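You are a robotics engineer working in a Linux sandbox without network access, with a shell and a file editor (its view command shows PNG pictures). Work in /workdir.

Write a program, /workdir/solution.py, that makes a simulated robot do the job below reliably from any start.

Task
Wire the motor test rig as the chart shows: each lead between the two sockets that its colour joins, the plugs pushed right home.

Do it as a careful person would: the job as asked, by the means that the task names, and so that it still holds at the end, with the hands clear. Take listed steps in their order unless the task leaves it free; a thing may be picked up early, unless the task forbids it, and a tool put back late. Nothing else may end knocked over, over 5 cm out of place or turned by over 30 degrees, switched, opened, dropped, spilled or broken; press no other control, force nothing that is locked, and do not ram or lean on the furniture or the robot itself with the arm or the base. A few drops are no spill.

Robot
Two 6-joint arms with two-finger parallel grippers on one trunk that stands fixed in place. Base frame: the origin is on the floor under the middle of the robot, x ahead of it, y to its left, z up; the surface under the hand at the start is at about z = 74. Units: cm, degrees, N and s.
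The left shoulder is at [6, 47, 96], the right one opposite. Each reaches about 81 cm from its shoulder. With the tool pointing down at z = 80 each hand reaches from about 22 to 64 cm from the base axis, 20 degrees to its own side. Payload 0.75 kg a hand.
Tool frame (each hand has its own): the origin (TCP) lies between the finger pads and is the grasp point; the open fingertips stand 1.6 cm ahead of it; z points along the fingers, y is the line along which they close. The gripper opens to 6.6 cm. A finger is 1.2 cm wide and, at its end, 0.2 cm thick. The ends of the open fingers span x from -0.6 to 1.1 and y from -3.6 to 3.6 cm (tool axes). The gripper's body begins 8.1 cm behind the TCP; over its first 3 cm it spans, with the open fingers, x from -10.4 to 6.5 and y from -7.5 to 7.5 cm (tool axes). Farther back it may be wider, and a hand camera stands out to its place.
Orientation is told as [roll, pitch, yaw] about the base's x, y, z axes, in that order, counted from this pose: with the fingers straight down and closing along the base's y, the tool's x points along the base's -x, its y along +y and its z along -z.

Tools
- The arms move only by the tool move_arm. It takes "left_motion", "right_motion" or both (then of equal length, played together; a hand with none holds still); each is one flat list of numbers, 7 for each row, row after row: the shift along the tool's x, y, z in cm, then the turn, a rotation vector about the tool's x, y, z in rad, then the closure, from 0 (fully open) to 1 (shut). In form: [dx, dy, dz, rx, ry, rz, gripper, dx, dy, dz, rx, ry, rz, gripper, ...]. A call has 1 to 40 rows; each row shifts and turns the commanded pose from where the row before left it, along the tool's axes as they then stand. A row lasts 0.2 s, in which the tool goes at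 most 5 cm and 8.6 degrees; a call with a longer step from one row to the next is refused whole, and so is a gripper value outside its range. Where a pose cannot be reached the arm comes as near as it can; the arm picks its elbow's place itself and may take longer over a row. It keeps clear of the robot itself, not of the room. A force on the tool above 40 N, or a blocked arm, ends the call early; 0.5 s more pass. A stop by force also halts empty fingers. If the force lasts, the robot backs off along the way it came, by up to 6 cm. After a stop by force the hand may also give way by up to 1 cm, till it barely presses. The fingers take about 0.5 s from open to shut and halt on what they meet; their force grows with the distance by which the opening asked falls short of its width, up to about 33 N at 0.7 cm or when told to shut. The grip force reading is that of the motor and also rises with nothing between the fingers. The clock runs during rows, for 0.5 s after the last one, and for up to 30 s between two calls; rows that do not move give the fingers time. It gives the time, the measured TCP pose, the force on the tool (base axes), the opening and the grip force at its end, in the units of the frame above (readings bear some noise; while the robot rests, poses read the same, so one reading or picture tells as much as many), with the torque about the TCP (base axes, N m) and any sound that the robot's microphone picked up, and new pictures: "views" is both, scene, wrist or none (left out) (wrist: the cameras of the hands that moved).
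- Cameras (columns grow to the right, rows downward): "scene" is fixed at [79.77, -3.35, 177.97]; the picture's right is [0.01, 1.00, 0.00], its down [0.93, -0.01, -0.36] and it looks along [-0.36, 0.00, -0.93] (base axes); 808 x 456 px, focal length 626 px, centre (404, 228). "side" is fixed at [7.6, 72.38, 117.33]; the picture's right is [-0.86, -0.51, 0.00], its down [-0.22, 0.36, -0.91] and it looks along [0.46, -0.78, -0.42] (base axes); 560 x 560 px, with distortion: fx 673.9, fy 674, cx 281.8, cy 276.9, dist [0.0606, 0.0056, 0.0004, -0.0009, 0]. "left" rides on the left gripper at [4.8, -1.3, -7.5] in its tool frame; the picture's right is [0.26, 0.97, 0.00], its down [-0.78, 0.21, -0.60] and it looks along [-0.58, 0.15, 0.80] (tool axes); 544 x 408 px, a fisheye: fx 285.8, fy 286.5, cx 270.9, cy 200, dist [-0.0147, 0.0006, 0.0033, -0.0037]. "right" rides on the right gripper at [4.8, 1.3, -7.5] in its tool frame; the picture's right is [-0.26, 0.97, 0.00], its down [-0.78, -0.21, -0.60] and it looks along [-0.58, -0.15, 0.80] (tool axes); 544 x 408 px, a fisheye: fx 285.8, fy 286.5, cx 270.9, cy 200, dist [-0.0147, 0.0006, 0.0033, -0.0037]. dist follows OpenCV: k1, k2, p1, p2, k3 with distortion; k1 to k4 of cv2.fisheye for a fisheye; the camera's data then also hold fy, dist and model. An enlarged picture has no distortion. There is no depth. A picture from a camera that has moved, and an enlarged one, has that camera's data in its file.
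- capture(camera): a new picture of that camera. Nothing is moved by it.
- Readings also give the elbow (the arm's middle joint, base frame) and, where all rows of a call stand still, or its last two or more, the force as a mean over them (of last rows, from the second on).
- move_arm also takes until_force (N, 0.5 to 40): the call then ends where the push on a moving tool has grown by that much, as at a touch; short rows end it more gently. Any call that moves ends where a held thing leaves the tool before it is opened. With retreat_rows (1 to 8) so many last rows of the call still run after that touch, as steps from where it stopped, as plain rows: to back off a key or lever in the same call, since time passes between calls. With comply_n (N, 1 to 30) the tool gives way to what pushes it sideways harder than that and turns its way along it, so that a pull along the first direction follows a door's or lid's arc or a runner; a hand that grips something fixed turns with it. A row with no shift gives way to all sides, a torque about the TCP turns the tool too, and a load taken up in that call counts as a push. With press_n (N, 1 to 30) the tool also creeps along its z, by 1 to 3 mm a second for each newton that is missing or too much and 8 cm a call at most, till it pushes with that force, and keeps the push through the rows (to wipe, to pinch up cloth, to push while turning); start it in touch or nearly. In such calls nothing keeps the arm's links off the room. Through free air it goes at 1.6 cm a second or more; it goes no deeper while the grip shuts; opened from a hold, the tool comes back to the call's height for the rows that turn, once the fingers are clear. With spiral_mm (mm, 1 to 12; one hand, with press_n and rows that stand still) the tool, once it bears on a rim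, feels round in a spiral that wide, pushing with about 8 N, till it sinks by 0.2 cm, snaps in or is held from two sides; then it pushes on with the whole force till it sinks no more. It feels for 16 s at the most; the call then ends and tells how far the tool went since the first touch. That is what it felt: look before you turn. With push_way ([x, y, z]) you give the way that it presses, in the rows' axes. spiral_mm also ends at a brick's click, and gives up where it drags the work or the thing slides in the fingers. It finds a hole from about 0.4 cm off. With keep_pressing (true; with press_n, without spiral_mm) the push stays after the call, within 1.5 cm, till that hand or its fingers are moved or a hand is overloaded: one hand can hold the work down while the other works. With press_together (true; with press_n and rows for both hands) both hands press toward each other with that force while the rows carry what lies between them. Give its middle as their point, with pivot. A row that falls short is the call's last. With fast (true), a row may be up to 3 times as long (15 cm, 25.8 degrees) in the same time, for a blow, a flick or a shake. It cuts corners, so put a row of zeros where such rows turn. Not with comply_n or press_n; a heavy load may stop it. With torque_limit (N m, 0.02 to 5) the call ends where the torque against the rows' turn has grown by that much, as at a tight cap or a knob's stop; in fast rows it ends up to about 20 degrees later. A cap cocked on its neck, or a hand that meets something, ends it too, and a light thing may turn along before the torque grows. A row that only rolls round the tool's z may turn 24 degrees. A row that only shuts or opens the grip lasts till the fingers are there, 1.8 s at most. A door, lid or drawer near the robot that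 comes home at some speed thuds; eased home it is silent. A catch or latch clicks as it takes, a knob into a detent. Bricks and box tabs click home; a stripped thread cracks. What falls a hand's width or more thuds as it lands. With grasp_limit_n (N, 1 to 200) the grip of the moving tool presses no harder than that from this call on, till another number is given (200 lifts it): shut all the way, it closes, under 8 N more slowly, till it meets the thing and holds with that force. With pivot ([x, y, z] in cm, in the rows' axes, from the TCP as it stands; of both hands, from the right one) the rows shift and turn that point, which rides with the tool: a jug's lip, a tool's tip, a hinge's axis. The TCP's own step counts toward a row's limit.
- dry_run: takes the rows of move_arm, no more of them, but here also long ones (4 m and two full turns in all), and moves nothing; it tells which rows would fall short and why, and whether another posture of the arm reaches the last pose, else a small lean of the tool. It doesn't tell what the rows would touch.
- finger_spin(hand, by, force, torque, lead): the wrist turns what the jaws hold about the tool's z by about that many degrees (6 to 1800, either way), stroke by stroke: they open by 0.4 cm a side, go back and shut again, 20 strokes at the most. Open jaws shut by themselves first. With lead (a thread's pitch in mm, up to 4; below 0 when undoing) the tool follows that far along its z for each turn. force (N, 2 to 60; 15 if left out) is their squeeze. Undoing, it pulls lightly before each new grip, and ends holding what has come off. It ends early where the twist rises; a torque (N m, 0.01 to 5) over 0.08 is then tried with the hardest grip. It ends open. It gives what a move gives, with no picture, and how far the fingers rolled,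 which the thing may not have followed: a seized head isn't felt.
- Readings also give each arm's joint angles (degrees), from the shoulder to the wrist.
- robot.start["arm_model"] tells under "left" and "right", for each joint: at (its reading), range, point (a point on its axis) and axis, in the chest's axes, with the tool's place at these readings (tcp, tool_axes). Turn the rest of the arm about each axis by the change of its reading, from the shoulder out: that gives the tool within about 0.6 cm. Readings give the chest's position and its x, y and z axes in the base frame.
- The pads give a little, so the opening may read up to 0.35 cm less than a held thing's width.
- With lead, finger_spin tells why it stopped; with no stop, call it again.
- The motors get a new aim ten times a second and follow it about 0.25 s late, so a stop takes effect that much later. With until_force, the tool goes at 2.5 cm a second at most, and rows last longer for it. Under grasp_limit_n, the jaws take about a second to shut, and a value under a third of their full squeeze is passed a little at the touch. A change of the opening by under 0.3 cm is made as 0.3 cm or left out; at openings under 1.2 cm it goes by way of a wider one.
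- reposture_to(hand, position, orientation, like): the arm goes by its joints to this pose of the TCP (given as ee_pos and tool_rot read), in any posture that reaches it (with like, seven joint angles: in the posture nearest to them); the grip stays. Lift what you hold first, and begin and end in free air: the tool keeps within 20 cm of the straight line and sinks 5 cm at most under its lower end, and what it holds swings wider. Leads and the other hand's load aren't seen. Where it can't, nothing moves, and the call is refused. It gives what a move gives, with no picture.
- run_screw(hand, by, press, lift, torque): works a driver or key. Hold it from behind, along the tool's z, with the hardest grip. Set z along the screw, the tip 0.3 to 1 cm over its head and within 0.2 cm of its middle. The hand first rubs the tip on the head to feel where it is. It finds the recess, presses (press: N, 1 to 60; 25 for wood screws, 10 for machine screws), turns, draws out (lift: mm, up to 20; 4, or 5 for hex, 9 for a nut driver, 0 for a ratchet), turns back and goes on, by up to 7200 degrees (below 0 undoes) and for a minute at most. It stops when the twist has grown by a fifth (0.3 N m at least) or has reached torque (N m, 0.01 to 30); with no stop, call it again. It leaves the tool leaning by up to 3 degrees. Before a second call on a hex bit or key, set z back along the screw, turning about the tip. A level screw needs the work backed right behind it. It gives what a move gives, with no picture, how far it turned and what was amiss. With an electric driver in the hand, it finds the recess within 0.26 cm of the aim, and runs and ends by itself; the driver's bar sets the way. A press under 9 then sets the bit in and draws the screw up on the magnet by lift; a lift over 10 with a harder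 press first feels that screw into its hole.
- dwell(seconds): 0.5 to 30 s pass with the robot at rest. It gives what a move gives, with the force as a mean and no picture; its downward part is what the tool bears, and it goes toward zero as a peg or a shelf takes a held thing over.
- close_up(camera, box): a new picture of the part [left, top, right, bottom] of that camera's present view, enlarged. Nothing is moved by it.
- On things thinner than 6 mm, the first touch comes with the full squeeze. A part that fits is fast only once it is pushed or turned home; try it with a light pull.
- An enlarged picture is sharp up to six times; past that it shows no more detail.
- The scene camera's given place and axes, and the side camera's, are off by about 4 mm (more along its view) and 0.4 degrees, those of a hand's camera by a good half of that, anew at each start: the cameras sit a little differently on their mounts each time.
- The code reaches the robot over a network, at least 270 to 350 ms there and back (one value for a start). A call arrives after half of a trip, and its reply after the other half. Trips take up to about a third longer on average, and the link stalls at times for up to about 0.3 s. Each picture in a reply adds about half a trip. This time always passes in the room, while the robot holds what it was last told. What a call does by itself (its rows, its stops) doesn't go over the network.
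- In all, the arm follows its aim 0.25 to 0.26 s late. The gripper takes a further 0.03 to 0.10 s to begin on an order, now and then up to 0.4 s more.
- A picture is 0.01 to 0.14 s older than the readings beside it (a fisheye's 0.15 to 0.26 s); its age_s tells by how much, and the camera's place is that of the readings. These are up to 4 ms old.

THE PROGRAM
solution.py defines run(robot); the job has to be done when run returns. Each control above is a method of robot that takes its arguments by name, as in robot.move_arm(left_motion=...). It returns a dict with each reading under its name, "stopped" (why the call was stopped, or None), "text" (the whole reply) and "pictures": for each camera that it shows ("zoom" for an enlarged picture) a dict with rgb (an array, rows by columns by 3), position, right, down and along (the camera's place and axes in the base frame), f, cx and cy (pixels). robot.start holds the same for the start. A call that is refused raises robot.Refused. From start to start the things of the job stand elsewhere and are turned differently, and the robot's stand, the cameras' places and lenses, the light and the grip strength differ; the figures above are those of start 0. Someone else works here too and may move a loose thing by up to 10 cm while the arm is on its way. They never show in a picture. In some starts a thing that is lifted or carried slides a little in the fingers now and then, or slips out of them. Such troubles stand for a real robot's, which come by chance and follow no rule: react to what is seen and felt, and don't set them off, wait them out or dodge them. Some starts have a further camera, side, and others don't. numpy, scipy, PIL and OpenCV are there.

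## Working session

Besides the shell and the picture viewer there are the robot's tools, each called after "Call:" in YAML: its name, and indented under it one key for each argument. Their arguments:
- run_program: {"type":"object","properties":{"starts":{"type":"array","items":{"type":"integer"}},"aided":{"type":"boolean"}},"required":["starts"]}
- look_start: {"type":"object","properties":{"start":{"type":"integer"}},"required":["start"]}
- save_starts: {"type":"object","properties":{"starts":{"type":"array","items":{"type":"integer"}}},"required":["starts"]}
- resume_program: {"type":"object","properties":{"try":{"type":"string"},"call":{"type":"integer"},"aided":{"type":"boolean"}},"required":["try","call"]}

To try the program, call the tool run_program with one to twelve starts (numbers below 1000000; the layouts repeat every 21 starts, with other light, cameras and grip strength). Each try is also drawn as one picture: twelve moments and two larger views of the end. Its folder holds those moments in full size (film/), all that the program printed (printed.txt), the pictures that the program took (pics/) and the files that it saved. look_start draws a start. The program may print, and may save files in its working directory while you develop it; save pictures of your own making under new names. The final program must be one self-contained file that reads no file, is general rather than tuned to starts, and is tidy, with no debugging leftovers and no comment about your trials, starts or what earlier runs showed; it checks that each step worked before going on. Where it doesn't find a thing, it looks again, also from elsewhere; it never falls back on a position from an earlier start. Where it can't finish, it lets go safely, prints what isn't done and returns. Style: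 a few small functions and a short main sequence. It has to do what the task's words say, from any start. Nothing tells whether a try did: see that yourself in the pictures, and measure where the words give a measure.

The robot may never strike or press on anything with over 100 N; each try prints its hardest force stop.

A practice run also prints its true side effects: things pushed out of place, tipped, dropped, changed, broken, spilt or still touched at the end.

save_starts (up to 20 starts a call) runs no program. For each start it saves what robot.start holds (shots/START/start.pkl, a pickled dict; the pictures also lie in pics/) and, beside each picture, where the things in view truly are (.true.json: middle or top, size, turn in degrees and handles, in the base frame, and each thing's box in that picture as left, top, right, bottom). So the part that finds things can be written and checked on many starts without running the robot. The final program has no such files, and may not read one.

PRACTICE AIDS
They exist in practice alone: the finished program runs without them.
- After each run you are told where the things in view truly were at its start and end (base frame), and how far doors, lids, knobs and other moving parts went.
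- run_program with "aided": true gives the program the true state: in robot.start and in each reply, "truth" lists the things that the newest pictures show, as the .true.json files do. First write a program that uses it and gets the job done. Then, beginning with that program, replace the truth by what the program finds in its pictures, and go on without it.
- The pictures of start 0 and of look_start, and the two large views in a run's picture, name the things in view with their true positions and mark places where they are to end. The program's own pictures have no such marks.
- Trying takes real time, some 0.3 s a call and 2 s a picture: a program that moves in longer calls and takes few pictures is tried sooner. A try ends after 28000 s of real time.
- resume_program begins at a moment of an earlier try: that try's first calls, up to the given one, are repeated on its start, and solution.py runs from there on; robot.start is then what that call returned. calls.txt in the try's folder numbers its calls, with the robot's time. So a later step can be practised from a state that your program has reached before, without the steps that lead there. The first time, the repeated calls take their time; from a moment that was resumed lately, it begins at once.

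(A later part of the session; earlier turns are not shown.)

```bash
cd /workdir && cat src/f_job.py
```

```text
# ---------------------------------------------------------------- finding plugs

# How far a plug may be from where it is expected: reaches for search_plug, and spreads for fit_plug.
ANYHOW, CLOSE = np.array([3.5, 3.5, 2, 180, 45]), np.array([1.5, 1.5, .01, 35, .1])
LOOSE, LYING = np.array([15, 8, 15, .3, .3, .3]), np.array([15, 2, 10, .1, .4, .4])
IN_HAND, UPRIGHT = np.array([2, 7, 1.5, .25, .1, .6]), np.array([2, 2, 5, .15, .15, .4])


def overlook(rig):
    """Parks both hands and maps the table with their cameras."""
    views = []
    for arm in rig.arms:
        arm.park()
    for arm in rig.arms:
        views += [arm.look(box) for box in HALVES]
        x, y = grid(1, (28, 60, -45, 45))
        table = np.dstack([x, y, 0 * x + TABLE])
        arm.table_colour = np.median(np.vstack([
            view.sample(view.rgb, table)[view.sample(np.float32(~hidden(view, .3) & ~rig.covers(view)[0]), table) > .99]
            for view in views[-2:]]), 0)
    return Map(rig, views, (21, 68, rig.T[1, 3] - 45, rig.T[1, 3] + 55))


def read_chart(rig):
    for across, arm in itertools.product((0, -9, 9), rig.arms):
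        wiring = wiring_in(arm.look_at(apply(rig.T, (24, across, 7)), -20 * arm.sign, 62, 38, (100, 0, 444, 240)), rig)
        arm.park()
        if wiring:
            return wiring
    raise Setback("the chart couldn't be read")


def call_up(rig, arm):
    """Clears the way for an arm."""
    for other in rig.arms:
        if other is not arm:
            other.park()


def inspect(rig, colour, point):
    """The pose of a loose plug near a point, from three pictures; its cord may have raised it."""
    point, views = np.r_[point[:2], rig.ground(point) + 1.5], []
    over = max((pose(leaning(heading, lean), (*point[:2], HIGH + 1)) @ pose(p=(back, 0, 0))
                for heading in (-45, 0, 45) for lean in (0, 15, 30) for back in (3, 7)),
               key=lambda T: min(max(arm.ease(T) for arm in rig.arms), 12))
    arm = max(rig.arms, key=lambda arm: arm.ease(over) + 5 * (arm.tool[2, 3] < HIGH))
    call_up(rig, arm)
    arm.open_to(6.6)
    for shift in ((2, 5, 0), (2, -5, 0), (-5, 0, 0)):
        arm.travel(over @ pose(p=shift), 2)
        views.append(arm.zoom_on(point, 12))
    score, plug = search_plug(views, colour, plug_at(point, 0, 30), ANYHOW)
    fits = [(*fit_plug(view, colour, plug, LOOSE), view) for view in views]
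    dbg("inspect", score, np.array([f[0] for f in fits]), apply(plug, GRIPPED), bearings(plug[:3, 2]), _truth(apply(plug, GRIPPED) - 2 * UP))
    fits = [fit for fit in fits if fit[0] > .35]
    if score > .6 and len(fits) > 1:
        _, poses, views = zip(*fits)
        point, axis = triangulate(views, poses)
    elif score > .85:
        point, axis = apply(plug, GRIPPED), plug[:3, 2]
    else:
        return None
    heading, pitch = bearings(axis)
    dbg("  crossed", point, heading, pitch)
    return plug_at((*point[:2], max(point[2], TABLE + .5)), heading, pitch * (pitch > 8 or point[2] > TABLE + .8))


def loose_plug(rig, scene, colour):
    """The pose of a plug that isn't home yet; of two, the one nearer to the rig, which the other would drag against it."""
    found = [(score, apply(plug, GRIPPED)) for score, plug in scene.plugs(colour)]
    dbg("plugs", colour, *[f"{s:.2f}{np.round(p, 1)}" for s, p in found[:3]])
    count = 2 - list(rig.plugged.values()).count(colour)
    likely = [point for score, point in found[:count] if score > found[0][0] - .25]
    others = [point for _, point in found[len(likely):]]
    for point in sorted(likely, key=lambda point: rig.edge_near(point)[0]) + [T[:3, 3] for T in rig.mishaps[-1:]] + others:
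        plug = inspect(rig, colour, point)
        if plug is not None and all(norm(plug[:3, 3] - rig.socket(name)) > 1.2 for name in rig.plugged):
            return plug
    raise Setback("no plug is in sight")


def find_near(arm, colour, plug):
    """The pose of a plug that is expected just ahead of the open fingers."""
    view = arm.look(NEAR)
    score, T = search_plug([view], colour, plug, CLOSE)
    share, T = fit_plug(view, colour, T, LYING)
    dbg("near", score, share, T[:3, 3], (inv(plug) @ T)[:3, 3], np.degrees(rotvec(inv(plug) @ T)))
    if share < .35 and score < .8:
        raise Setback("the plug isn't where it seemed to be")
    return plug_at(apply(T, GRIPPED), bearings(T[:3, 2])[0], bearings(plug[:3, 2])[1])


def find_held(arm, colour):
    """Notes the pose of the plug in the hand; tells whether it showed well enough for that."""
    if arm.width < .85:
        raise Setback("the plug slipped out")
    share, plug = fit_plug(arm.look(HELD), colour, arm.plug, IN_HAND)
    dbg("held", share, arm.width, (inv(arm.tool @ hold()) @ plug)[:3, 3], np.degrees(rotvec(inv(arm.tool @ hold()) @ plug)), _truth(plug[:3, 3] - 2 * UP))
    if share > .5:
        arm.held = inv(arm.tool) @ plug
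    return share > .5


def is_home(rig, arm, colour, name, least):
    """Whether the plug that stands in a socket, between the open fingers, shows no gap under it; and at least
    so much of its outline."""
    view, home = arm.look(HELD), rig.entered[name][1]
    share, plug = fit_plug(view, colour, shifted(home, .2 * UP), UPRIGHT)
    ray, off = plug[:3, 3] - view.T[:3, 3], plug[:3, 3] - home[:3, 3]
    gap = off[2] - ray[2] * (off[:2] @ ray[:2]) / (ray[:2] @ ray[:2]) / 2
    shown, way = way_to_socket(rig, view, name, plug[:3, 3])
    dbg("gap", name.replace(" ", "_"), colour, share, shown, home[:3, 3], off, home[:3, :3].T @ way, gap, _truth(home[:3, 3]))
    return share > least and (gap < .22 and way @ home[:3, 0] < .17 if shown > .27 else gap < .13)


# ---------------------------------------------------------------- getting hold of a plug

def pick(rig, arm, colour, plug, deeper):
    """Closes the fingers on a plug; with their tips down on the ground, if that is at most so much deeper."""
    arm.open_to(AJAR + .8)
    arm.travel(backed(plug @ inv(arm.held), 4))
    arm.settle(shifted(plug @ inv(arm.held), 1.5 * UP), .3, PINCH)
    plug = find_near(arm, colour, plug)
    tool = plug @ inv(arm.held)
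    tips = apply(tool, np.vstack(jaws(AJAR, [FINGERTIP])))
    arm.open_to(AJAR)
    arm.settle(shifted(tool, .5 * UP), .2, PINCH)
    if min(tips[:, 2] - rig.ground(tips)) < deeper:
        arm.press_down()
    else:
        arm.settle(backed(tool, -.25), .2, PINCH)
    arm.open_to(0, 4)
    arm.relax()
    dbg("grip", arm.width, (inv(plug) @ arm.plug)[:3, 3], _truth(plug[:3, 3] - 2 * UP))


def put_tips(arm, tool):
    """Sets the tips of the shut fingers down, from a pose just over the ground."""
    arm.open_to(0)
    arm.travel(backed(tool, 3))
    arm.settle(tool, .2, PINCH)
    arm.press_down(2)


def rake(rig, arm, plug, spot):
    """Drags a plug toward a spot with the fingertips."""
    point, way = apply(plug, GRIPPED), unit((spot - plug)[:3, 3])
    put_tips(arm, on_tips((plug @ inv(arm.held))[:3, :3], point - .6 * way + UP))
    arm.drag(5 * way)
    dbg("raked", apply(arm.tool, (.4, 0, 1.6)) - point, _truth(point - 2 * UP))
    arm.aim = arm.reading
    arm.nudge(5 * UP)


def set_down(rig, arm, spot):
    """Lowers the held plug onto a spot; gives the pose in which it lies."""
    rig.tried.append(spot @ inv(arm.held))
    arm.travel(shifted(rig.tried[-1], 3 * UP))
    arm.settle(shifted(rig.tried[-1], UP), .5, PINCH)
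    arm.press_down()
    arm.relax()
    return plug_at((*apply(arm.plug, GRIPPED)[:2], spot[2, 3]), bearings(arm.plug[:3, 2])[0])


def turn_grip(arm, plug):
    """Turns the hand about a plug that has been set down, into the default hold, with the lightest of grips."""
    arm.squeeze(3)
    arm.held = hold()
    arm.head_for(shifted(plug @ inv(arm.held), .3 * UP))
    arm.press_down()
    dbg("turned", arm.width, (inv(plug) @ arm.plug)[:3, 3], np.degrees(rotvec(inv(plug) @ arm.plug)), _truth(plug[:3, 3] - 2 * UP))
    arm.regrip()
    dbg("regrip", arm.width, _truth(plug[:3, 3] - 2 * UP))
    arm.relax()


def let_go(arm):
    arm.open_to(AJAR + .3, 2)
    arm.play(arm.line(backed(arm.aim, 5), 1))


def fetch(rig, scene, colour, name):
    """Gets a plug into the default hold, by way of spots on the table where need be; gives the arm that has it."""
    plug = loose_plug(rig, scene, colour)
    for _ in range(3):
        move, arm, held, spot = next_move(rig, scene, colour, name, plug)
        dbg("MOVE", name, arm.side, _pl(plug), Rotation.from_matrix(held[:3, :3].T).as_euler("ZXY", True).round(), round(merit(rig, arm, plug @ inv(held)), 2), _pl(spot), move)
        call_up(rig, arm)
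        arm.held, rig.tried, keeps = held, [plug @ inv(held)], move in ("take", "turn")
        if move == "rake":
            rig.mishaps += rig.tried
            rake(rig, arm, plug, spot)
        else:
            pick(rig, arm, colour, plug, .5 if keeps else 1.5)
            if not (.9 if keeps else .1) < arm.width < 1.3:
                raise Setback("the fingers didn't close on the plug alone")
            if move != "take":
                spot = set_down(rig, arm, spot)
            if move == "turn":
                turn_grip(arm, spot)
            if keeps:
                return arm
            let_go(arm)
        rig.tried, plug = [], inspect(rig, colour, apply(spot, GRIPPED))
        if plug is None:
            break
    raise Setback("the plug didn't stay where it was put")


# ---------------------------------------------------------------- plugging in

def uncover(rig, scene, name):
    """Brushes cords off a socket, where they would be caught under the plug; gives the scene after that."""
    laid = [colour for colour in COLOURS if colour != "black" and list(rig.plugged.values()).count(colour) == 2]
    socket, tried = rig.socket(name), []
    for _ in range(3):
        cord = scene.cords(laid, socket)
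        gaps = norm(cord[:, :2], axis=1)
        dbg("cord", name, len(gaps) and gaps.min(), len(gaps) and cord[gaps < gaps.min() + .3].mean(0))
        plan = (gaps < 1.2).sum() > 2 and way_to_brush(rig, socket, cord[gaps < 1.8], tried)
        if not plan:
            break
        arm, start, stroke = plan
        put_tips(arm, shifted(start, .6 * UP))
        arm.relax()
        arm.play(arm.line(shifted(arm.aim, stroke + .2 * UP), .5), until_force=15)
        dbg("brushed", arm.side, start[:3, 3] - socket, stroke, arm.tool[:3, 3] - start[:3, 3])
        arm.aim = arm.reading
        arm.nudge(6 * UP - .5 * unit(stroke))
        scene, tried = overlook(rig), [*tried, stroke]
    return scene


def depth(arm, home):
    return home[2, 3] - apply(arm.plug, TIP)[2]


def over(arm, home, shift):
    """The tool's pose in which the held plug's tip is just over the rig, so far from its socket.

    Pressed down, it will stray outward; so it is held a little inward."""
    inward = unit((arm.shoulder - home[:3, 3]) * (1, 1, 0))
    return shifted(home, shift + .12 * inward + .3 * UP) @ pose(p=-TIP) @ inv(arm.held)


def hover(arm, tool, within):
    """Comes to a pose from above, as it will go on."""
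    arm.head_for(shifted(tool, 1.2 * UP), 1)
    arm.settle(tool, within, apply(arm.held, TIP))


def shove(arm, forces, enough):
    """Pushes ever harder on a plug in its socket, rocking it, till it snaps in or the hand has gone far enough."""
    arm.snaps = 0
    for step, force in enumerate(forces):
        if arm.snaps or enough():
            break
        arm.bear(rot("Z", 135 * step) @ (5 * (step > 2), 0, force))
        dbg("  bear", force, apply(arm.plug, TIP), arm.force, arm.snaps > 0, _truth(arm.plug[:3, 3] - UP))
    arm.relax()


def come_aside(rig, arm, name, home):
    """Lowers the plug off to one side of its socket. From there its body will push away a cord that crosses over."""
    sides = [over(arm, home, rot("Z", angle + 110 * rig.snags[name]) @ (3, 0, 1.2)) for angle in range(0, 360, 20)]
    side = max(sides, key=lambda tool: min(merit(rig, arm, tool), ROOMY))
    dbg("side", (side @ arm.held)[:3, 3] - home[:3, 3], merit(rig, arm, side))
    arm.head_for(shifted(side, 7 * UP), 1)
    hover(arm, side, .4)


def touch_down(rig, arm, colour, name, home):
    """Sets the pin down beside the socket, where the picture shows how far off it is. Gives the plug's pose
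    at home as the arm reads it, and the doubt about that in mm."""
    shifts = [rot("Z", angle) @ (.7, 0, 0) for angle in range(0, 360, 30)]
    besides = [over(arm, home, shift) for shift in shifts if rig.ground(home[:3, 3] + 3 * shift) == DECK]
    hover(arm, max(besides, key=lambda tool: merit(rig, arm, shifted(tool, -.85 * UP))), .25)
    arm.press_down()
    find_held(arm, colour)
    tip = apply(arm.plug, TIP)
    shown, way = way_to_socket(rig, arm.view, name, tip)
    dbg("way", shown, home[:3, :3].T @ way, home[:3, :3].T @ (tip + way - rig.socket(name)), _truth(tip))
    arm.relax()
    arm.nudge(2 * UP)
    if abs(tip[2] - DECK) > .35:
        return home, 6
    return (pose(home[:3, :3], tip + way), 3) if shown > .3 else (shifted(home, (tip[2] - DECK) * UP), 6)


def enter(rig, arm, colour, name, home, doubt):
    """Lets the pin feel its way into the socket; tells whether it is in, else lifts it off again."""
    hover(arm, over(arm, home, 0), .1)
    arm.press_down(6, spiral_mm=doubt)
    dbg("spiral", apply(arm.plug, TIP) - home[:3, 3], arm.force, _truth(home[:3, 3]))
    shove(arm, (14, 20), lambda: not .45 < depth(arm, home) < 1.7)
    if depth(arm, home) < .45:
        arm.nudge(4 * UP)
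        return False
    rig.entered[name] = arm, pose(home[:3, :3], (*apply(arm.plug, (0, 0, 1))[:2], home[2, 3]))
    if depth(arm, home) > .75 and norm((apply(arm.plug, TIP) - home[:3, 3])[:2]) < .35:
        return True
    if find_held(arm, colour) and arm.plug[2, 2] < -.99 and depth(arm, home) > .45:
        return True
    arm.nudge(4 * UP)
    del rig.entered[name]
    raise Setback("the plug gave way in the fingers")


def insert(rig, arm, colour, name):
    """Carries the plug that has been picked up to its socket and gets the pin in."""
    arm.nudge(5 * UP)
    seen = find_held(arm, colour)
    seat = best_grasp(rig, [arm], seats(rig, name), [arm.held])[2]
    rig.tried.append(seat @ inv(arm.held))
    dbg("seat", name, merit(rig, arm, rig.tried[-1]), np.degrees(np.arctan2(-seat[1, 0], -seat[0, 0])))
    arm.travel(shifted(rig.tried[-1], 8 * UP), 2)
    for _ in range(3):
        if not (find_held(arm, colour) or seen):
            raise Setback("the plug lies askew in the fingers")
        if rig.snags[name]:
            come_aside(rig, arm, name, seat)
        if enter(rig, arm, colour, name, *touch_down(rig, arm, colour, name, seat)):
            return
    raise Setback("the pin didn't find the socket")


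def push_home(rig, colour, name):
    """Pushes the plug that stands in a socket right home; one that stops short, as on a cord, is pulled out again.

    It is taken anew for each push: let go, it rights itself, and tilted it would jam."""
    arm, home = rig.entered[name]
    arm.held = hold()
    for pushes in range(4):
        arm.open_to(AJAR, 3)
        arm.settle(shifted(home, .45 * UP) @ inv(arm.held), .15, PINCH)
        if pushes and is_home(rig, arm, colour, name, .45 if pushes < 2 else .25):
            return
        arm.open_to(0, 4)
        dbg("regrasp", 0, arm.width, apply(arm.plug, TIP) - home[:3, 3], _truth(home[:3, 3]))
        if arm.width < .5:
            del rig.entered[name]
        if not .9 < arm.width < 1.3:
            raise Setback("the plug couldn't be taken in its socket")
        if pushes < 3:
            shove(arm, (14, 21, 26, 29, 31, 33)[:4 + 2 * pushes], lambda: depth(arm, home) > 1.7)
    shove(arm, (-10, -16, -21, -25, -28, -28, -28), lambda: depth(arm, home) < -.2)
    dbg("PULLED", depth(arm, home), arm.width, _truth(home[:3, 3]))
    if depth(arm, home) < .3 and arm.width > .85:
        del rig.entered[name]
        rig.snags[name] += 1
    raise Setback("the plug stops short of home")


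def plug_in(rig, scene, colour, name):
    if name in rig.entered:
        arm, home = rig.entered[name]
        dbg("STANDING", name)
        arm.open_to(AJAR + .8)
        arm.travel(backed(shifted(home, UP) @ inv(hold()), 4))
        arm.settle(backed(shifted(home, UP) @ inv(hold()), 2), .3, PINCH)
    else:
        arm = fetch(rig, uncover(rig, scene, name), colour, name)
        insert(rig, arm, colour, name)
    push_home(rig, colour, name)
    rig.plugged[name] = colour
    dbg("DONE", name, _truth(rig.socket(name)))
    let_go(arm)


def give_up(rig, scene, colour, name):
    """Frees the hands after a setback. A plug is left in its socket or on the table, not in the air or on the rig."""
    for arm in rig.arms:
        if arm.grip < 1:
            continue
        arm.relax()
        if name not in rig.entered and arm.width > .2 and apply(arm.tool, PINCH)[2] > TABLE + 3:
            spot = best_spot(rig, spots(rig, scene, colour, arm.plug), arm, [arm.held], lambda _: 1)[0]
            if spot is not None:
                with contextlib.suppress(Setback):
                    set_down(rig, arm, spot)
        let_go(arm)


# ---------------------------------------------------------------- the job

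def retried(step, *arguments):
    for _ in range(2):
        with contextlib.suppress(Setback):
            return step(*arguments)
    return step(*arguments)


def wire(rig, wiring):
    """Fills the sockets, lead by lead; one that resists is put off."""
    rank = list(SOCKETS).index
    leads = sorted(wiring, key=lambda colour: min(map(rank, wiring[colour])))
    colours = {name: colour for colour in leads for name in sorted(wiring[colour], key=rank)}
    setbacks = dict.fromkeys(colours, 0)
    while True:
        scene = retried(overlook, rig)
        for name in list(rig.entered):
            if scene.stands(colours[name], rig.socket(name)) < .45:
                dbg("GONE", name, scene.stands(colours[name], rig.socket(name)))
                del rig.entered[name]
                rig.plugged.pop(name, None)
        left = [name for name in colours if name not in rig.plugged]
        if not left:
            return
        name = min(left, key=lambda name: setbacks[name] // 4)
        if setbacks[name] >= 12:
            raise Setback("no plug is home in " + ", ".join(left))
        try:
            rig.tried = []
            plug_in(rig, scene, colours[name], name)
        except Setback as setback:
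            dbg("SETBACK", setback)
            setbacks[name] += 1
            rig.mishaps += rig.tried[-1:]
            give_up(rig, scene, colours[name], name)


def run(robot):
    arms = [Arm(robot, side) for side in ("left", "right")]
    try:
        rig = retried(survey, robot, arms)
        retried(overlook, rig)
        wire(rig, retried(read_chart, rig))
        print("All five leads are plugged in as the chart shows.")
    except Setback as setback:
        print("The wiring isn't finished:", setback)
        for arm in arms:
            with contextlib.suppress(Setback):
                arm.park()
```

```bash
cd /workdir && cat src/c_rig.py src/e_plan.py
```

```text
# ---------------------------------------------------------------- the rig

# In the rig's frame: x away from its user, y to the left, z = 0 on the modules' tops.
# The sockets come in an order in which the plugs that are home leave the hand room for the next.
SOCKETS = {"SWITCH OUT": (-4.7, 5.8), "METER V": (4.7, -1.1), "METER A": (4.7, -4.9), "MOTOR +": (4.7, -9.1),
           "SPEED WIPER": (-4.7, -6.4), "MOTOR -": (4.7, -12.7), "SUPPLY -": (4.7, 7.9), "METER COM": (4.7, 2.7),
           "SPEED LOW": (-4.7, -2.4), "SPEED HIGH": (-4.7, -10.4), "SUPPLY +": (4.7, 11.9), "SWITCH IN": (-4.7, 10.2)}
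RED_SOCKETS = ("SUPPLY +", "METER V", "METER A", "MOTOR +")
BOARD = (-7.1, 12.2, -15.1, 15.1)
MODULES = {(3.4, 11.6, 5.5, 14.2): (75, 110, 115), (3.4, 11.6, -6.9, 4.6): (215, 215, 200),
           (3.4, 11.6, -14.2, -7.7): (85, 85, 85), (-6.0, 1.5, 3.0, 12.9): (140, 140, 140),
           (-6.0, 1.5, -12.6, -0.2): (200, 190, 140)}  # with their colours
FITTINGS = {(-2.7, -0.7, 6.7, 9.3): DECK + .8, (-2.7, -0.7, -7.4, -5.4): DECK + 1.2,
            (6.8, 9.0, -13.7, -8.3): DECK + 2}  # rocker, knob and motor, with their heights
SURROUNDINGS = {(-99, 99, -99, 99): TABLE, (-99, -28, -99, 99): 82, (14, 99, -33, 33): 90,
                (-99, 99, -99, -47): 78}  # table, stand, chart and trays


def drawn_face(x, y):
    """The rig's colours, seen from above."""
    face = np.full(x.shape + (3,), (110, 145, 165), np.uint8)
    face[inside(x, y, BOARD)] = 150, 120, 80
    for box, colour in MODULES.items():
        face[inside(x, y, box)] = colour
    for name, (sx, sy) in SOCKETS.items():
        r = np.hypot(x - sx, y - sy)
        face[r < .75] = (200, 70, 65) if name in RED_SOCKETS else 60
        face[r < .3] = 160
        face[r < .23] = 45
    return face


def search_rig(view):
    """The rig's rough pose, found by sliding its drawing over a top view."""
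    x, y = grid(3, (6, 94, -44, 44))
    top, found = view.sample(view.rgb, np.dstack([x, y, 0 * x + DECK])), []
    for yaw in range(-45, 46, 3):
        u, v = np.tensordot(rot("Z", -yaw)[:2, :2], grid(9, (-17, 17, -17, 17)), 1)
        score = correlate(top, cv2.blur(drawn_face(u, v), (3, 3))[::3, ::3], inside(u, v, BOARD)[::3, ::3])
        at = best_of(score)
        found.append((score[at], pose(rot("Z", yaw), (x[at] + 17, y[at] + 17, DECK))))
    return max(found, key=first)


def peak(score):
    """The best match's shift (columns, rows) from the map's middle, or None."""
    i, j = best_of(score)
    if score[i, j] < .6 or not (0 < i < len(score) - 1 and 0 < j < len(score) - 1):
        return None
    fine = [(a - c) / (2 * (a + c - 2 * b) - 1e-9) for a, b, c in (score[i, j - 1:j + 2], score[i - 1:i + 2, j])]
    return np.array([j, i]) + fine - len(score) // 2


class Rig:
    """The rig's pose T, the sightings of it that calibrate the arms, and how the work on it stands."""

    def __init__(self, T, arms):
        self.T, self.rough, self.arms, self.sightings = T, T, arms, []
        self.entered = {}  # for each socket with a pin in it: the arm that put it there, and the plug's pose at home
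        self.plugged = {}  # for each socket with a plug right home: its colour
        self.snags = dict.fromkeys(SOCKETS, 0)  # how often a plug has stopped short of home
        self.tried, self.mishaps = [], []  # the tool's poses in the present attempt, and those that have failed

    def socket(self, name):
        return apply(self.T, (*SOCKETS[name], 0))

    def blocks(self):
        """Boxes with their tops' heights: those of the rig's body, and those of what stands on it."""
        body = [(BOARD, TABLE + 1), *((box, DECK) for box in MODULES)]
        plugs = [(np.repeat(SOCKETS[name], 2) + (-.6, .6, -.6, .6), DECK + 5.5) for name in self.plugged]
        return body, [*FITTINGS.items(), *plugs]

    def ground(self, points):
        """The height of the table or of the rig under each point."""
        x, y, _ = np.moveaxis(apply(inv(self.T), points), -1, 0)
        return np.max([np.where(inside(x, y, box), top, TABLE) for box, top in self.blocks()[0]], 0)

    def edge_near(self, point):
        """How far a point lies outside the board, and the outward direction there."""
        gaps = beyond(*apply(inv(self.T), point)[:2], BOARD)
        return gaps.max(), self.T[:3, :2] @ ((-1, 0), (1, 0), (0, -1), (0, 1))[gaps.argmax()]

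    def covers(self, view):
        """Where the rig's body shows in a view, and where the things on it do."""
        return [view.cover(apply(self.T, list(itertools.product(np.add(box[:2], (-.4, .4)), np.add(box[2:], (-.4, .4)),
                                                                (foot - DECK, top - DECK + .2)))) for box, top in blocks)
                for blocks, foot in zip(self.blocks(), (TABLE, DECK))]

    def match(self, view, reach):
        """For each socket in view, its name and how well its drawing matches at each shift."""
        rgb = np.pad(cv2.GaussianBlur(view.rgb, (0, 0), .7), ((reach, reach), (reach, reach), (0, 0)), "edge")
        for name, (sx, sy) in SOCKETS.items():
            px = view.pixels(self.socket(name) + [(a, b, 0) for a in (-1, 1) for b in (-1, 1)])
            (u0, v0), (u1, v1) = np.floor(px.min(0)).astype(int), np.ceil(px.max(0)).astype(int)
            if min(u0, v0) < 0 or max(u1, v1) > min(view.rgb.shape[:2]) or v1 - v0 < 8:
                continue
            v, u = np.mgrid[3 * v0:3 * v1, 3 * u0:3 * u1] / 3
            x, y = view.on_plane(np.c_[u.ravel(), v.ravel()], self.T).T.reshape(2, *u.shape)
            patch = cv2.GaussianBlur(drawn_face(x, y), (0, 0), 2.5)[::3, ::3]
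            window = rgb[v0:v1 + 2 * reach, u0:u1 + 2 * reach]
            yield name, correlate(window, patch, np.hypot(x - sx, y - sy)[::3, ::3] < 1.1)

    def sight(self, view, doubt):
        """Finds the sockets in a view whose pose is off by about doubt degrees; notes them if enough agree."""
        f, start, spread = view.K[0, 0], view.T, doubt * np.repeat([.01, .2], 3)
        maps = [score for _, score in self.match(view, int(f * np.radians(doubt)) + 5)]
        if not maps:
            return False
        votes = sum(cv2.dilate(np.maximum(m, 0) ** 3, disc(5)) for m in maps)
        dv, du = np.array(best_of(cv2.GaussianBlur(votes, (0, 0), 3))) - len(votes) // 2
        x = np.array([dv / f, -du / f, 0, 0, 0, 0])
        for reach in (14, 5, 3):
            view.T = start @ twist(x)
            shifts = {name: peak(score) for name, score in self.match(view, reach)}
            names = np.array([name for name in shifts if shifts[name] is not None])
            if len(names) < 4:
                view.T = start
                return False
            points = np.array([self.socket(name) for name in names])
            px = view.pixels(points) + [shifts[name] for name in names]
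            for width in (reach / 2, .6):
                x = least_squares(lambda x: np.r_[(view.pixels(points, start @ twist(x)) - px).ravel(), x / spread / 2],
                                  x, loss="cauchy", f_scale=width, x_scale=spread).x
        agree, view.T = norm(view.pixels(points, start @ twist(x)) - px, axis=1) < 1.5, start
        if agree.sum() >= 6:
            self.sightings.append((view, apply(inv(self.T), points[agree]), px[agree]))
        return agree.sum() >= 6

    def calibrate(self):
        """Fits the rig's pose, the joints' offsets and the cameras' mounts; gives the typical miss in pixels."""
        spread = np.r_[.03, 1, 1, np.tile(np.r_[1.5, .7, .7, 3, 3, 3, [.003] * 3, [.2] * 3], 2)]

        def misfit(x):
            self.T = self.rough @ twist(np.r_[0, 0, x[:3], 0])
            for arm, part in zip(self.arms, x[3:].reshape(2, 12)):
                arm.offsets, arm.mount_error = part[:6].copy(), part[6:].copy()
            misses = [view.pixels(apply(self.T, points), view.arm.camera(view.q)) - px
                      for view, points, px in self.sightings]
            return np.r_[np.vstack(misses).ravel(), x / spread]

        x = least_squares(misfit, 0 * spread, x_scale=5 * spread, loss="soft_l1", f_scale=2, ftol=1e-5).x
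        return np.median(np.abs(misfit(x)[:-len(x)]))


def survey(robot, arms):
    """Finds the rig and calibrates both arms on it."""
    for arm in arms:
        arm.offsets, arm.mount_error = np.zeros((2, 6))
        arm.park()
    score, T = search_rig(View(robot.capture(camera="scene")["pictures"]["scene"]))
    rig = Rig(T, arms)
    for arm in arms:
        good = 0
        for heading, lean in ((25, 20), (-10, 45), (-70, 45), (-60, 10), (-115, 10), (-35, 30), (0, 25), (-90, 30)):
            if good < 5:
                good += rig.sight(arm.look_at(T[:3, 3], heading * arm.sign, lean, 18, WIDE), 7)
        arm.park()
        dbg(arm.side, good)
        if good < 3:
            raise Setback("the rig wasn't found")
    miss = rig.calibrate()
    dbg(score, miss, rig.T[:3, 3], arms[0].offsets, arms[0].mount_error, arms[1].offsets, arms[1].mount_error)
    if miss > 1:
        raise Setback("the pictures of the rig don't agree")
    return rig


# ---------------------------------------------------------------- choosing poses

PINCH = np.array([.3, 0, 1.2])  # where a plug's axis passes between the fingers
AJAR = 2.2  # the opening with which the fingers go round a plug
ROOMY, BLOCKED = .45, -3  # the merits of a pose that is good enough and of one that can't be taken
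TETHER = 31  # how far a plug is taken from its lead's other plug


def hold(tilt=50, flip=0, roll=0):
    """A held plug's pose in the tool's frame; by default, the hold in which it is plugged in."""
    return pose(rot("ZXY", [roll, flip, -tilt]).T, PINCH) @ pose(p=-GRIPPED)


TILTS = (80, 65, 95, 50, 110, 125, 140)
PLAIN_HOLDS = [hold(tilt) for tilt in TILTS]  # those from which the hand can turn about the plug to the default
HOLDS = [hold(tilt, flip, roll) for roll in (0, -18, 18, -33, 33) for flip in (0, 180) for tilt in TILTS]
CORD_HOLDS = [held @ pose(p=2.6 * UP) for held in HOLDS]
SIGHT = [(4.8, -1.3, -7.5), (4.8, 1.3, -7.5), (2.8, 0, -1.5)]  # through which the camera sees the held plug
HAND, SHUT_HAND = (np.vstack([np.linspace(a, b, int(norm(b - a)) + 2)
                              for part in parts for a, b in itertools.combinations(np.array(part, float), 2)])
                   for parts in ((*jaws(AJAR), *PALM, SIGHT), (*jaws(0), *PALM)))


def backed(tool, by):
    return tool @ pose(p=(0, 0, -by))


def room_for(rig, tool, hand):
    """How far the hand is clear of the table and of what stands on it; the fingertips need less room than the rest."""
    x, y, z = apply(inv(rig.T) @ tool, hand).T
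    share, room = np.clip((1.6 - hand[:, 2]) / 6, 0, 1), 1.5
    for box, top in itertools.chain(*rig.blocks(), SURROUNDINGS.items()):
        may_touch = top < apply(tool, PINCH)[2] - .25
        above = (z + DECK - top + .5 * (1 - share) * may_touch) / (.15 + .85 * share)
        room = min(room, np.maximum(beyond(x, y, box).max(0) / (.3 + .7 * share), above).min())
    return room


def merit(rig, arm, tool, hand=HAND):
    """The hand's room at a pose, unless the joints' ease there is less; marked down where such a pose has failed."""
    ease = min(arm.ease(T) for T in (tool, backed(tool, 4), shifted(tool, 8 * UP))) / 10
    if ease <= 0:
        return BLOCKED + ease
    failures = sum(norm((T - tool)[:3] * (4, 4, 4, .5)) < 1 for T in rig.mishaps)
    return min(room_for(rig, tool, hand), ease) + ease / 100 - .4 * failures


def seats(rig, name):
    """The poses in which a plug may stand in a socket."""
    return [pose(leaning(heading, 0), rig.socket(name)) for heading in range(-110, 111, 10)]


def best_grasp(rig, arms, plugs, holds):
    """The merit of the best way for a hand to be on one of these plugs, and its arm, plug and hold."""
    return max(((merit(rig, arm, plug @ inv(held)), arm, plug, held)
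                for arm, plug, held in itertools.product(arms, plugs, holds)), key=first)


def spots(rig, scene, colour, plug):
    """Bare places on the table for a lying plug, as costs, points and headings, the cheapest first.

    A spot is cheap if it is near, and if the cord comes to it without a sharp turn or a pull."""
    clutter = np.max([scene.shows(other) > .5 for other in COLOURS if other != colour], 0) | ~scene.seen | scene.on_rig
    room = cv2.distanceTransform(np.uint8(~clutter), cv2.DIST_L2, 3)[::3 * SCALE, ::3 * SCALE].ravel() / SCALE
    places = scene.points[::3 * SCALE, ::3 * SCALE].reshape(-1, 3)
    anchors = [rig.socket(name) for name in rig.plugged if rig.plugged[name] == colour]
    source, found = anchors[0] if anchors else apply(plug, (0, 0, -15)), []
    for (place, space), heading in itertools.product(zip(places, room), range(-180, 180, 15)):
        way = (source - place)[:2]
        turn = abs((np.degrees(np.arctan2(way[1], way[0])) - heading + 180) % 360 - 180)
        if space > 1.5 and place[0] > 26 and not (anchors and norm(way) + turn / 20 > TETHER):
            cost = norm(place - plug[:3, 3]) / 20 + turn / 45 + max(4 - space, 0) / 2 + abs(20 - norm(way)) / 6
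            found.append((cost, place, heading))
    return sorted(found, key=first)


def best_spot(rig, places, arm, holds, rating):
    """The spot at which an arm had best set a plug down, and the hold for that; the rating tells how good
    a spot is for the step after."""
    best = np.inf, None, None
    for cost, place, heading in places:
        if cost > best[0] or not holds:
            break
        spot = plug_at(place, heading)
        room, _, _, held = best_grasp(rig, [arm], [shifted(spot, .4 * UP)], holds)
        if room > ROOMY:
            best = min(best, (cost + 4 * max(1 - rating(spot), 0), spot, held), key=first)
    return best[1:]


def good_holds(rig, arm, plug, holds, least):
    """Of the holds with which an arm can take a plug, the best and those that are nearly as good."""
    merits = [merit(rig, arm, plug @ inv(held)) for held in holds]
    return [held for held, room in zip(holds, merits) if room > max(least, min(max(merits), .7) - .1)]


def way_to_rake(rig, scene, plug):
    """The arm and the hold with which to drag a plug sideways, away from what it lies against, and where to."""
    point = apply(plug, GRIPPED)
    gap, outward = rig.edge_near(point)
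    way = max(plug[:3, 1], -plug[:3, 1], key=lambda way: (
        scene.crowding(point - 1.4 * way) - scene.crowding(point + 1.4 * way) + way @ outward / max(gap, 1) ** 2))
    _, arm, _, held = best_grasp(rig, rig.arms, [shifted(plug, UP + .5 * way)], HOLDS)
    return arm, held, shifted(plug, 2.5 * way)


def on_tips(R, point):
    """The tool's pose with these axes and its fingertips at the point."""
    return pose(R, point) @ pose(p=-np.mean(FINGERTIP, 0) * (1, 0, 1))


def way_to_brush(rig, socket, cord, tried):
    """The arm, its first pose and its stroke with which to push a cord off a socket: a long one, square to the cord."""
    options, steps = [], np.arange(0, 6, .5)
    for angle, arm, heading, lean in itertools.product(range(0, 360, 30), rig.arms, range(-90, 91, 30), (0, 25)):
        way = rot("Z", angle)[:, 0]
        behind = min(cord @ way) - .7
        point = socket + np.clip(behind, -2, 0) * way
        start = on_tips(leaning(heading, lean), point)
        clear = itertools.takewhile(lambda step: merit(rig, arm, shifted(start, step * way), SHUT_HAND) > .8, steps)
        length, repeats = max(clear, default=0), sum(max(way @ unit(stroke), 0) ** 2 for stroke in tried)
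        if length > 2 and rig.ground(point) == DECK:
            options.append((behind + .4 * length - repeats - lean / 100, arm, start, length * way))
    return max(options, key=first)[1:] if options else None


def next_move(rig, scene, colour, name, plug):
    """What to do with a loose plug, the arm and the hold for that, and the spot to bring it to."""
    def by_merit(arms, holds):
        return sorted(arms, key=lambda arm: -best_grasp(rig, [arm], [plug], holds)[0])

    def for_turning(spot):
        return merit(rig, arm, spot @ inv(hold()))

    def for_users(spot):
        return min(best_grasp(rig, users, [spot @ pose(rot("X", turn))], PLAIN_HOLDS[:3])[0] for turn in (0, -40, 40))

    point = apply(plug, GRIPPED)
    gap, outward = rig.edge_near(point)
    can_rake = gap > -1.5 and point[2] < TABLE + 2.5 and outward @ rig.T[:3, 0] < .5
    if can_rake and sum(norm(apply(T, PINCH) - point) < 1.5 for T in rig.mishaps) % 3 == 2:
        return "rake", *way_to_rake(rig, scene, plug)
    rooms = {arm: best_grasp(rig, [arm], seats(rig, name), [hold()])[0] for arm in rig.arms}
    users = [arm for arm in rig.arms if rooms[arm] >= min(max(rooms.values()), .7)]
    room, arm, _, held = best_grasp(rig, users, [plug], [hold()])
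    if room > ROOMY:
        return "take", arm, held, None
    places = spots(rig, scene, colour, plug)
    for arm in by_merit(users, PLAIN_HOLDS):
        spot, held = best_spot(rig, places, arm, good_holds(rig, arm, plug, PLAIN_HOLDS, ROOMY), for_turning)
        if spot is not None and for_turning(spot) > ROOMY:
            return "turn", arm, held, spot
    for holds, least in ((HOLDS, .2), (HOLDS + CORD_HOLDS, BLOCKED)):
        for arm in by_merit(rig.arms, holds):
            spot, held = best_spot(rig, places, arm, good_holds(rig, arm, plug, holds, least), for_users)
            if spot is not None:
                return "lay out", arm, held, spot
        if can_rake and gap < 4:
            return "rake", *way_to_rake(rig, scene, plug)
    raise Setback("no hand can get at the plug")
```

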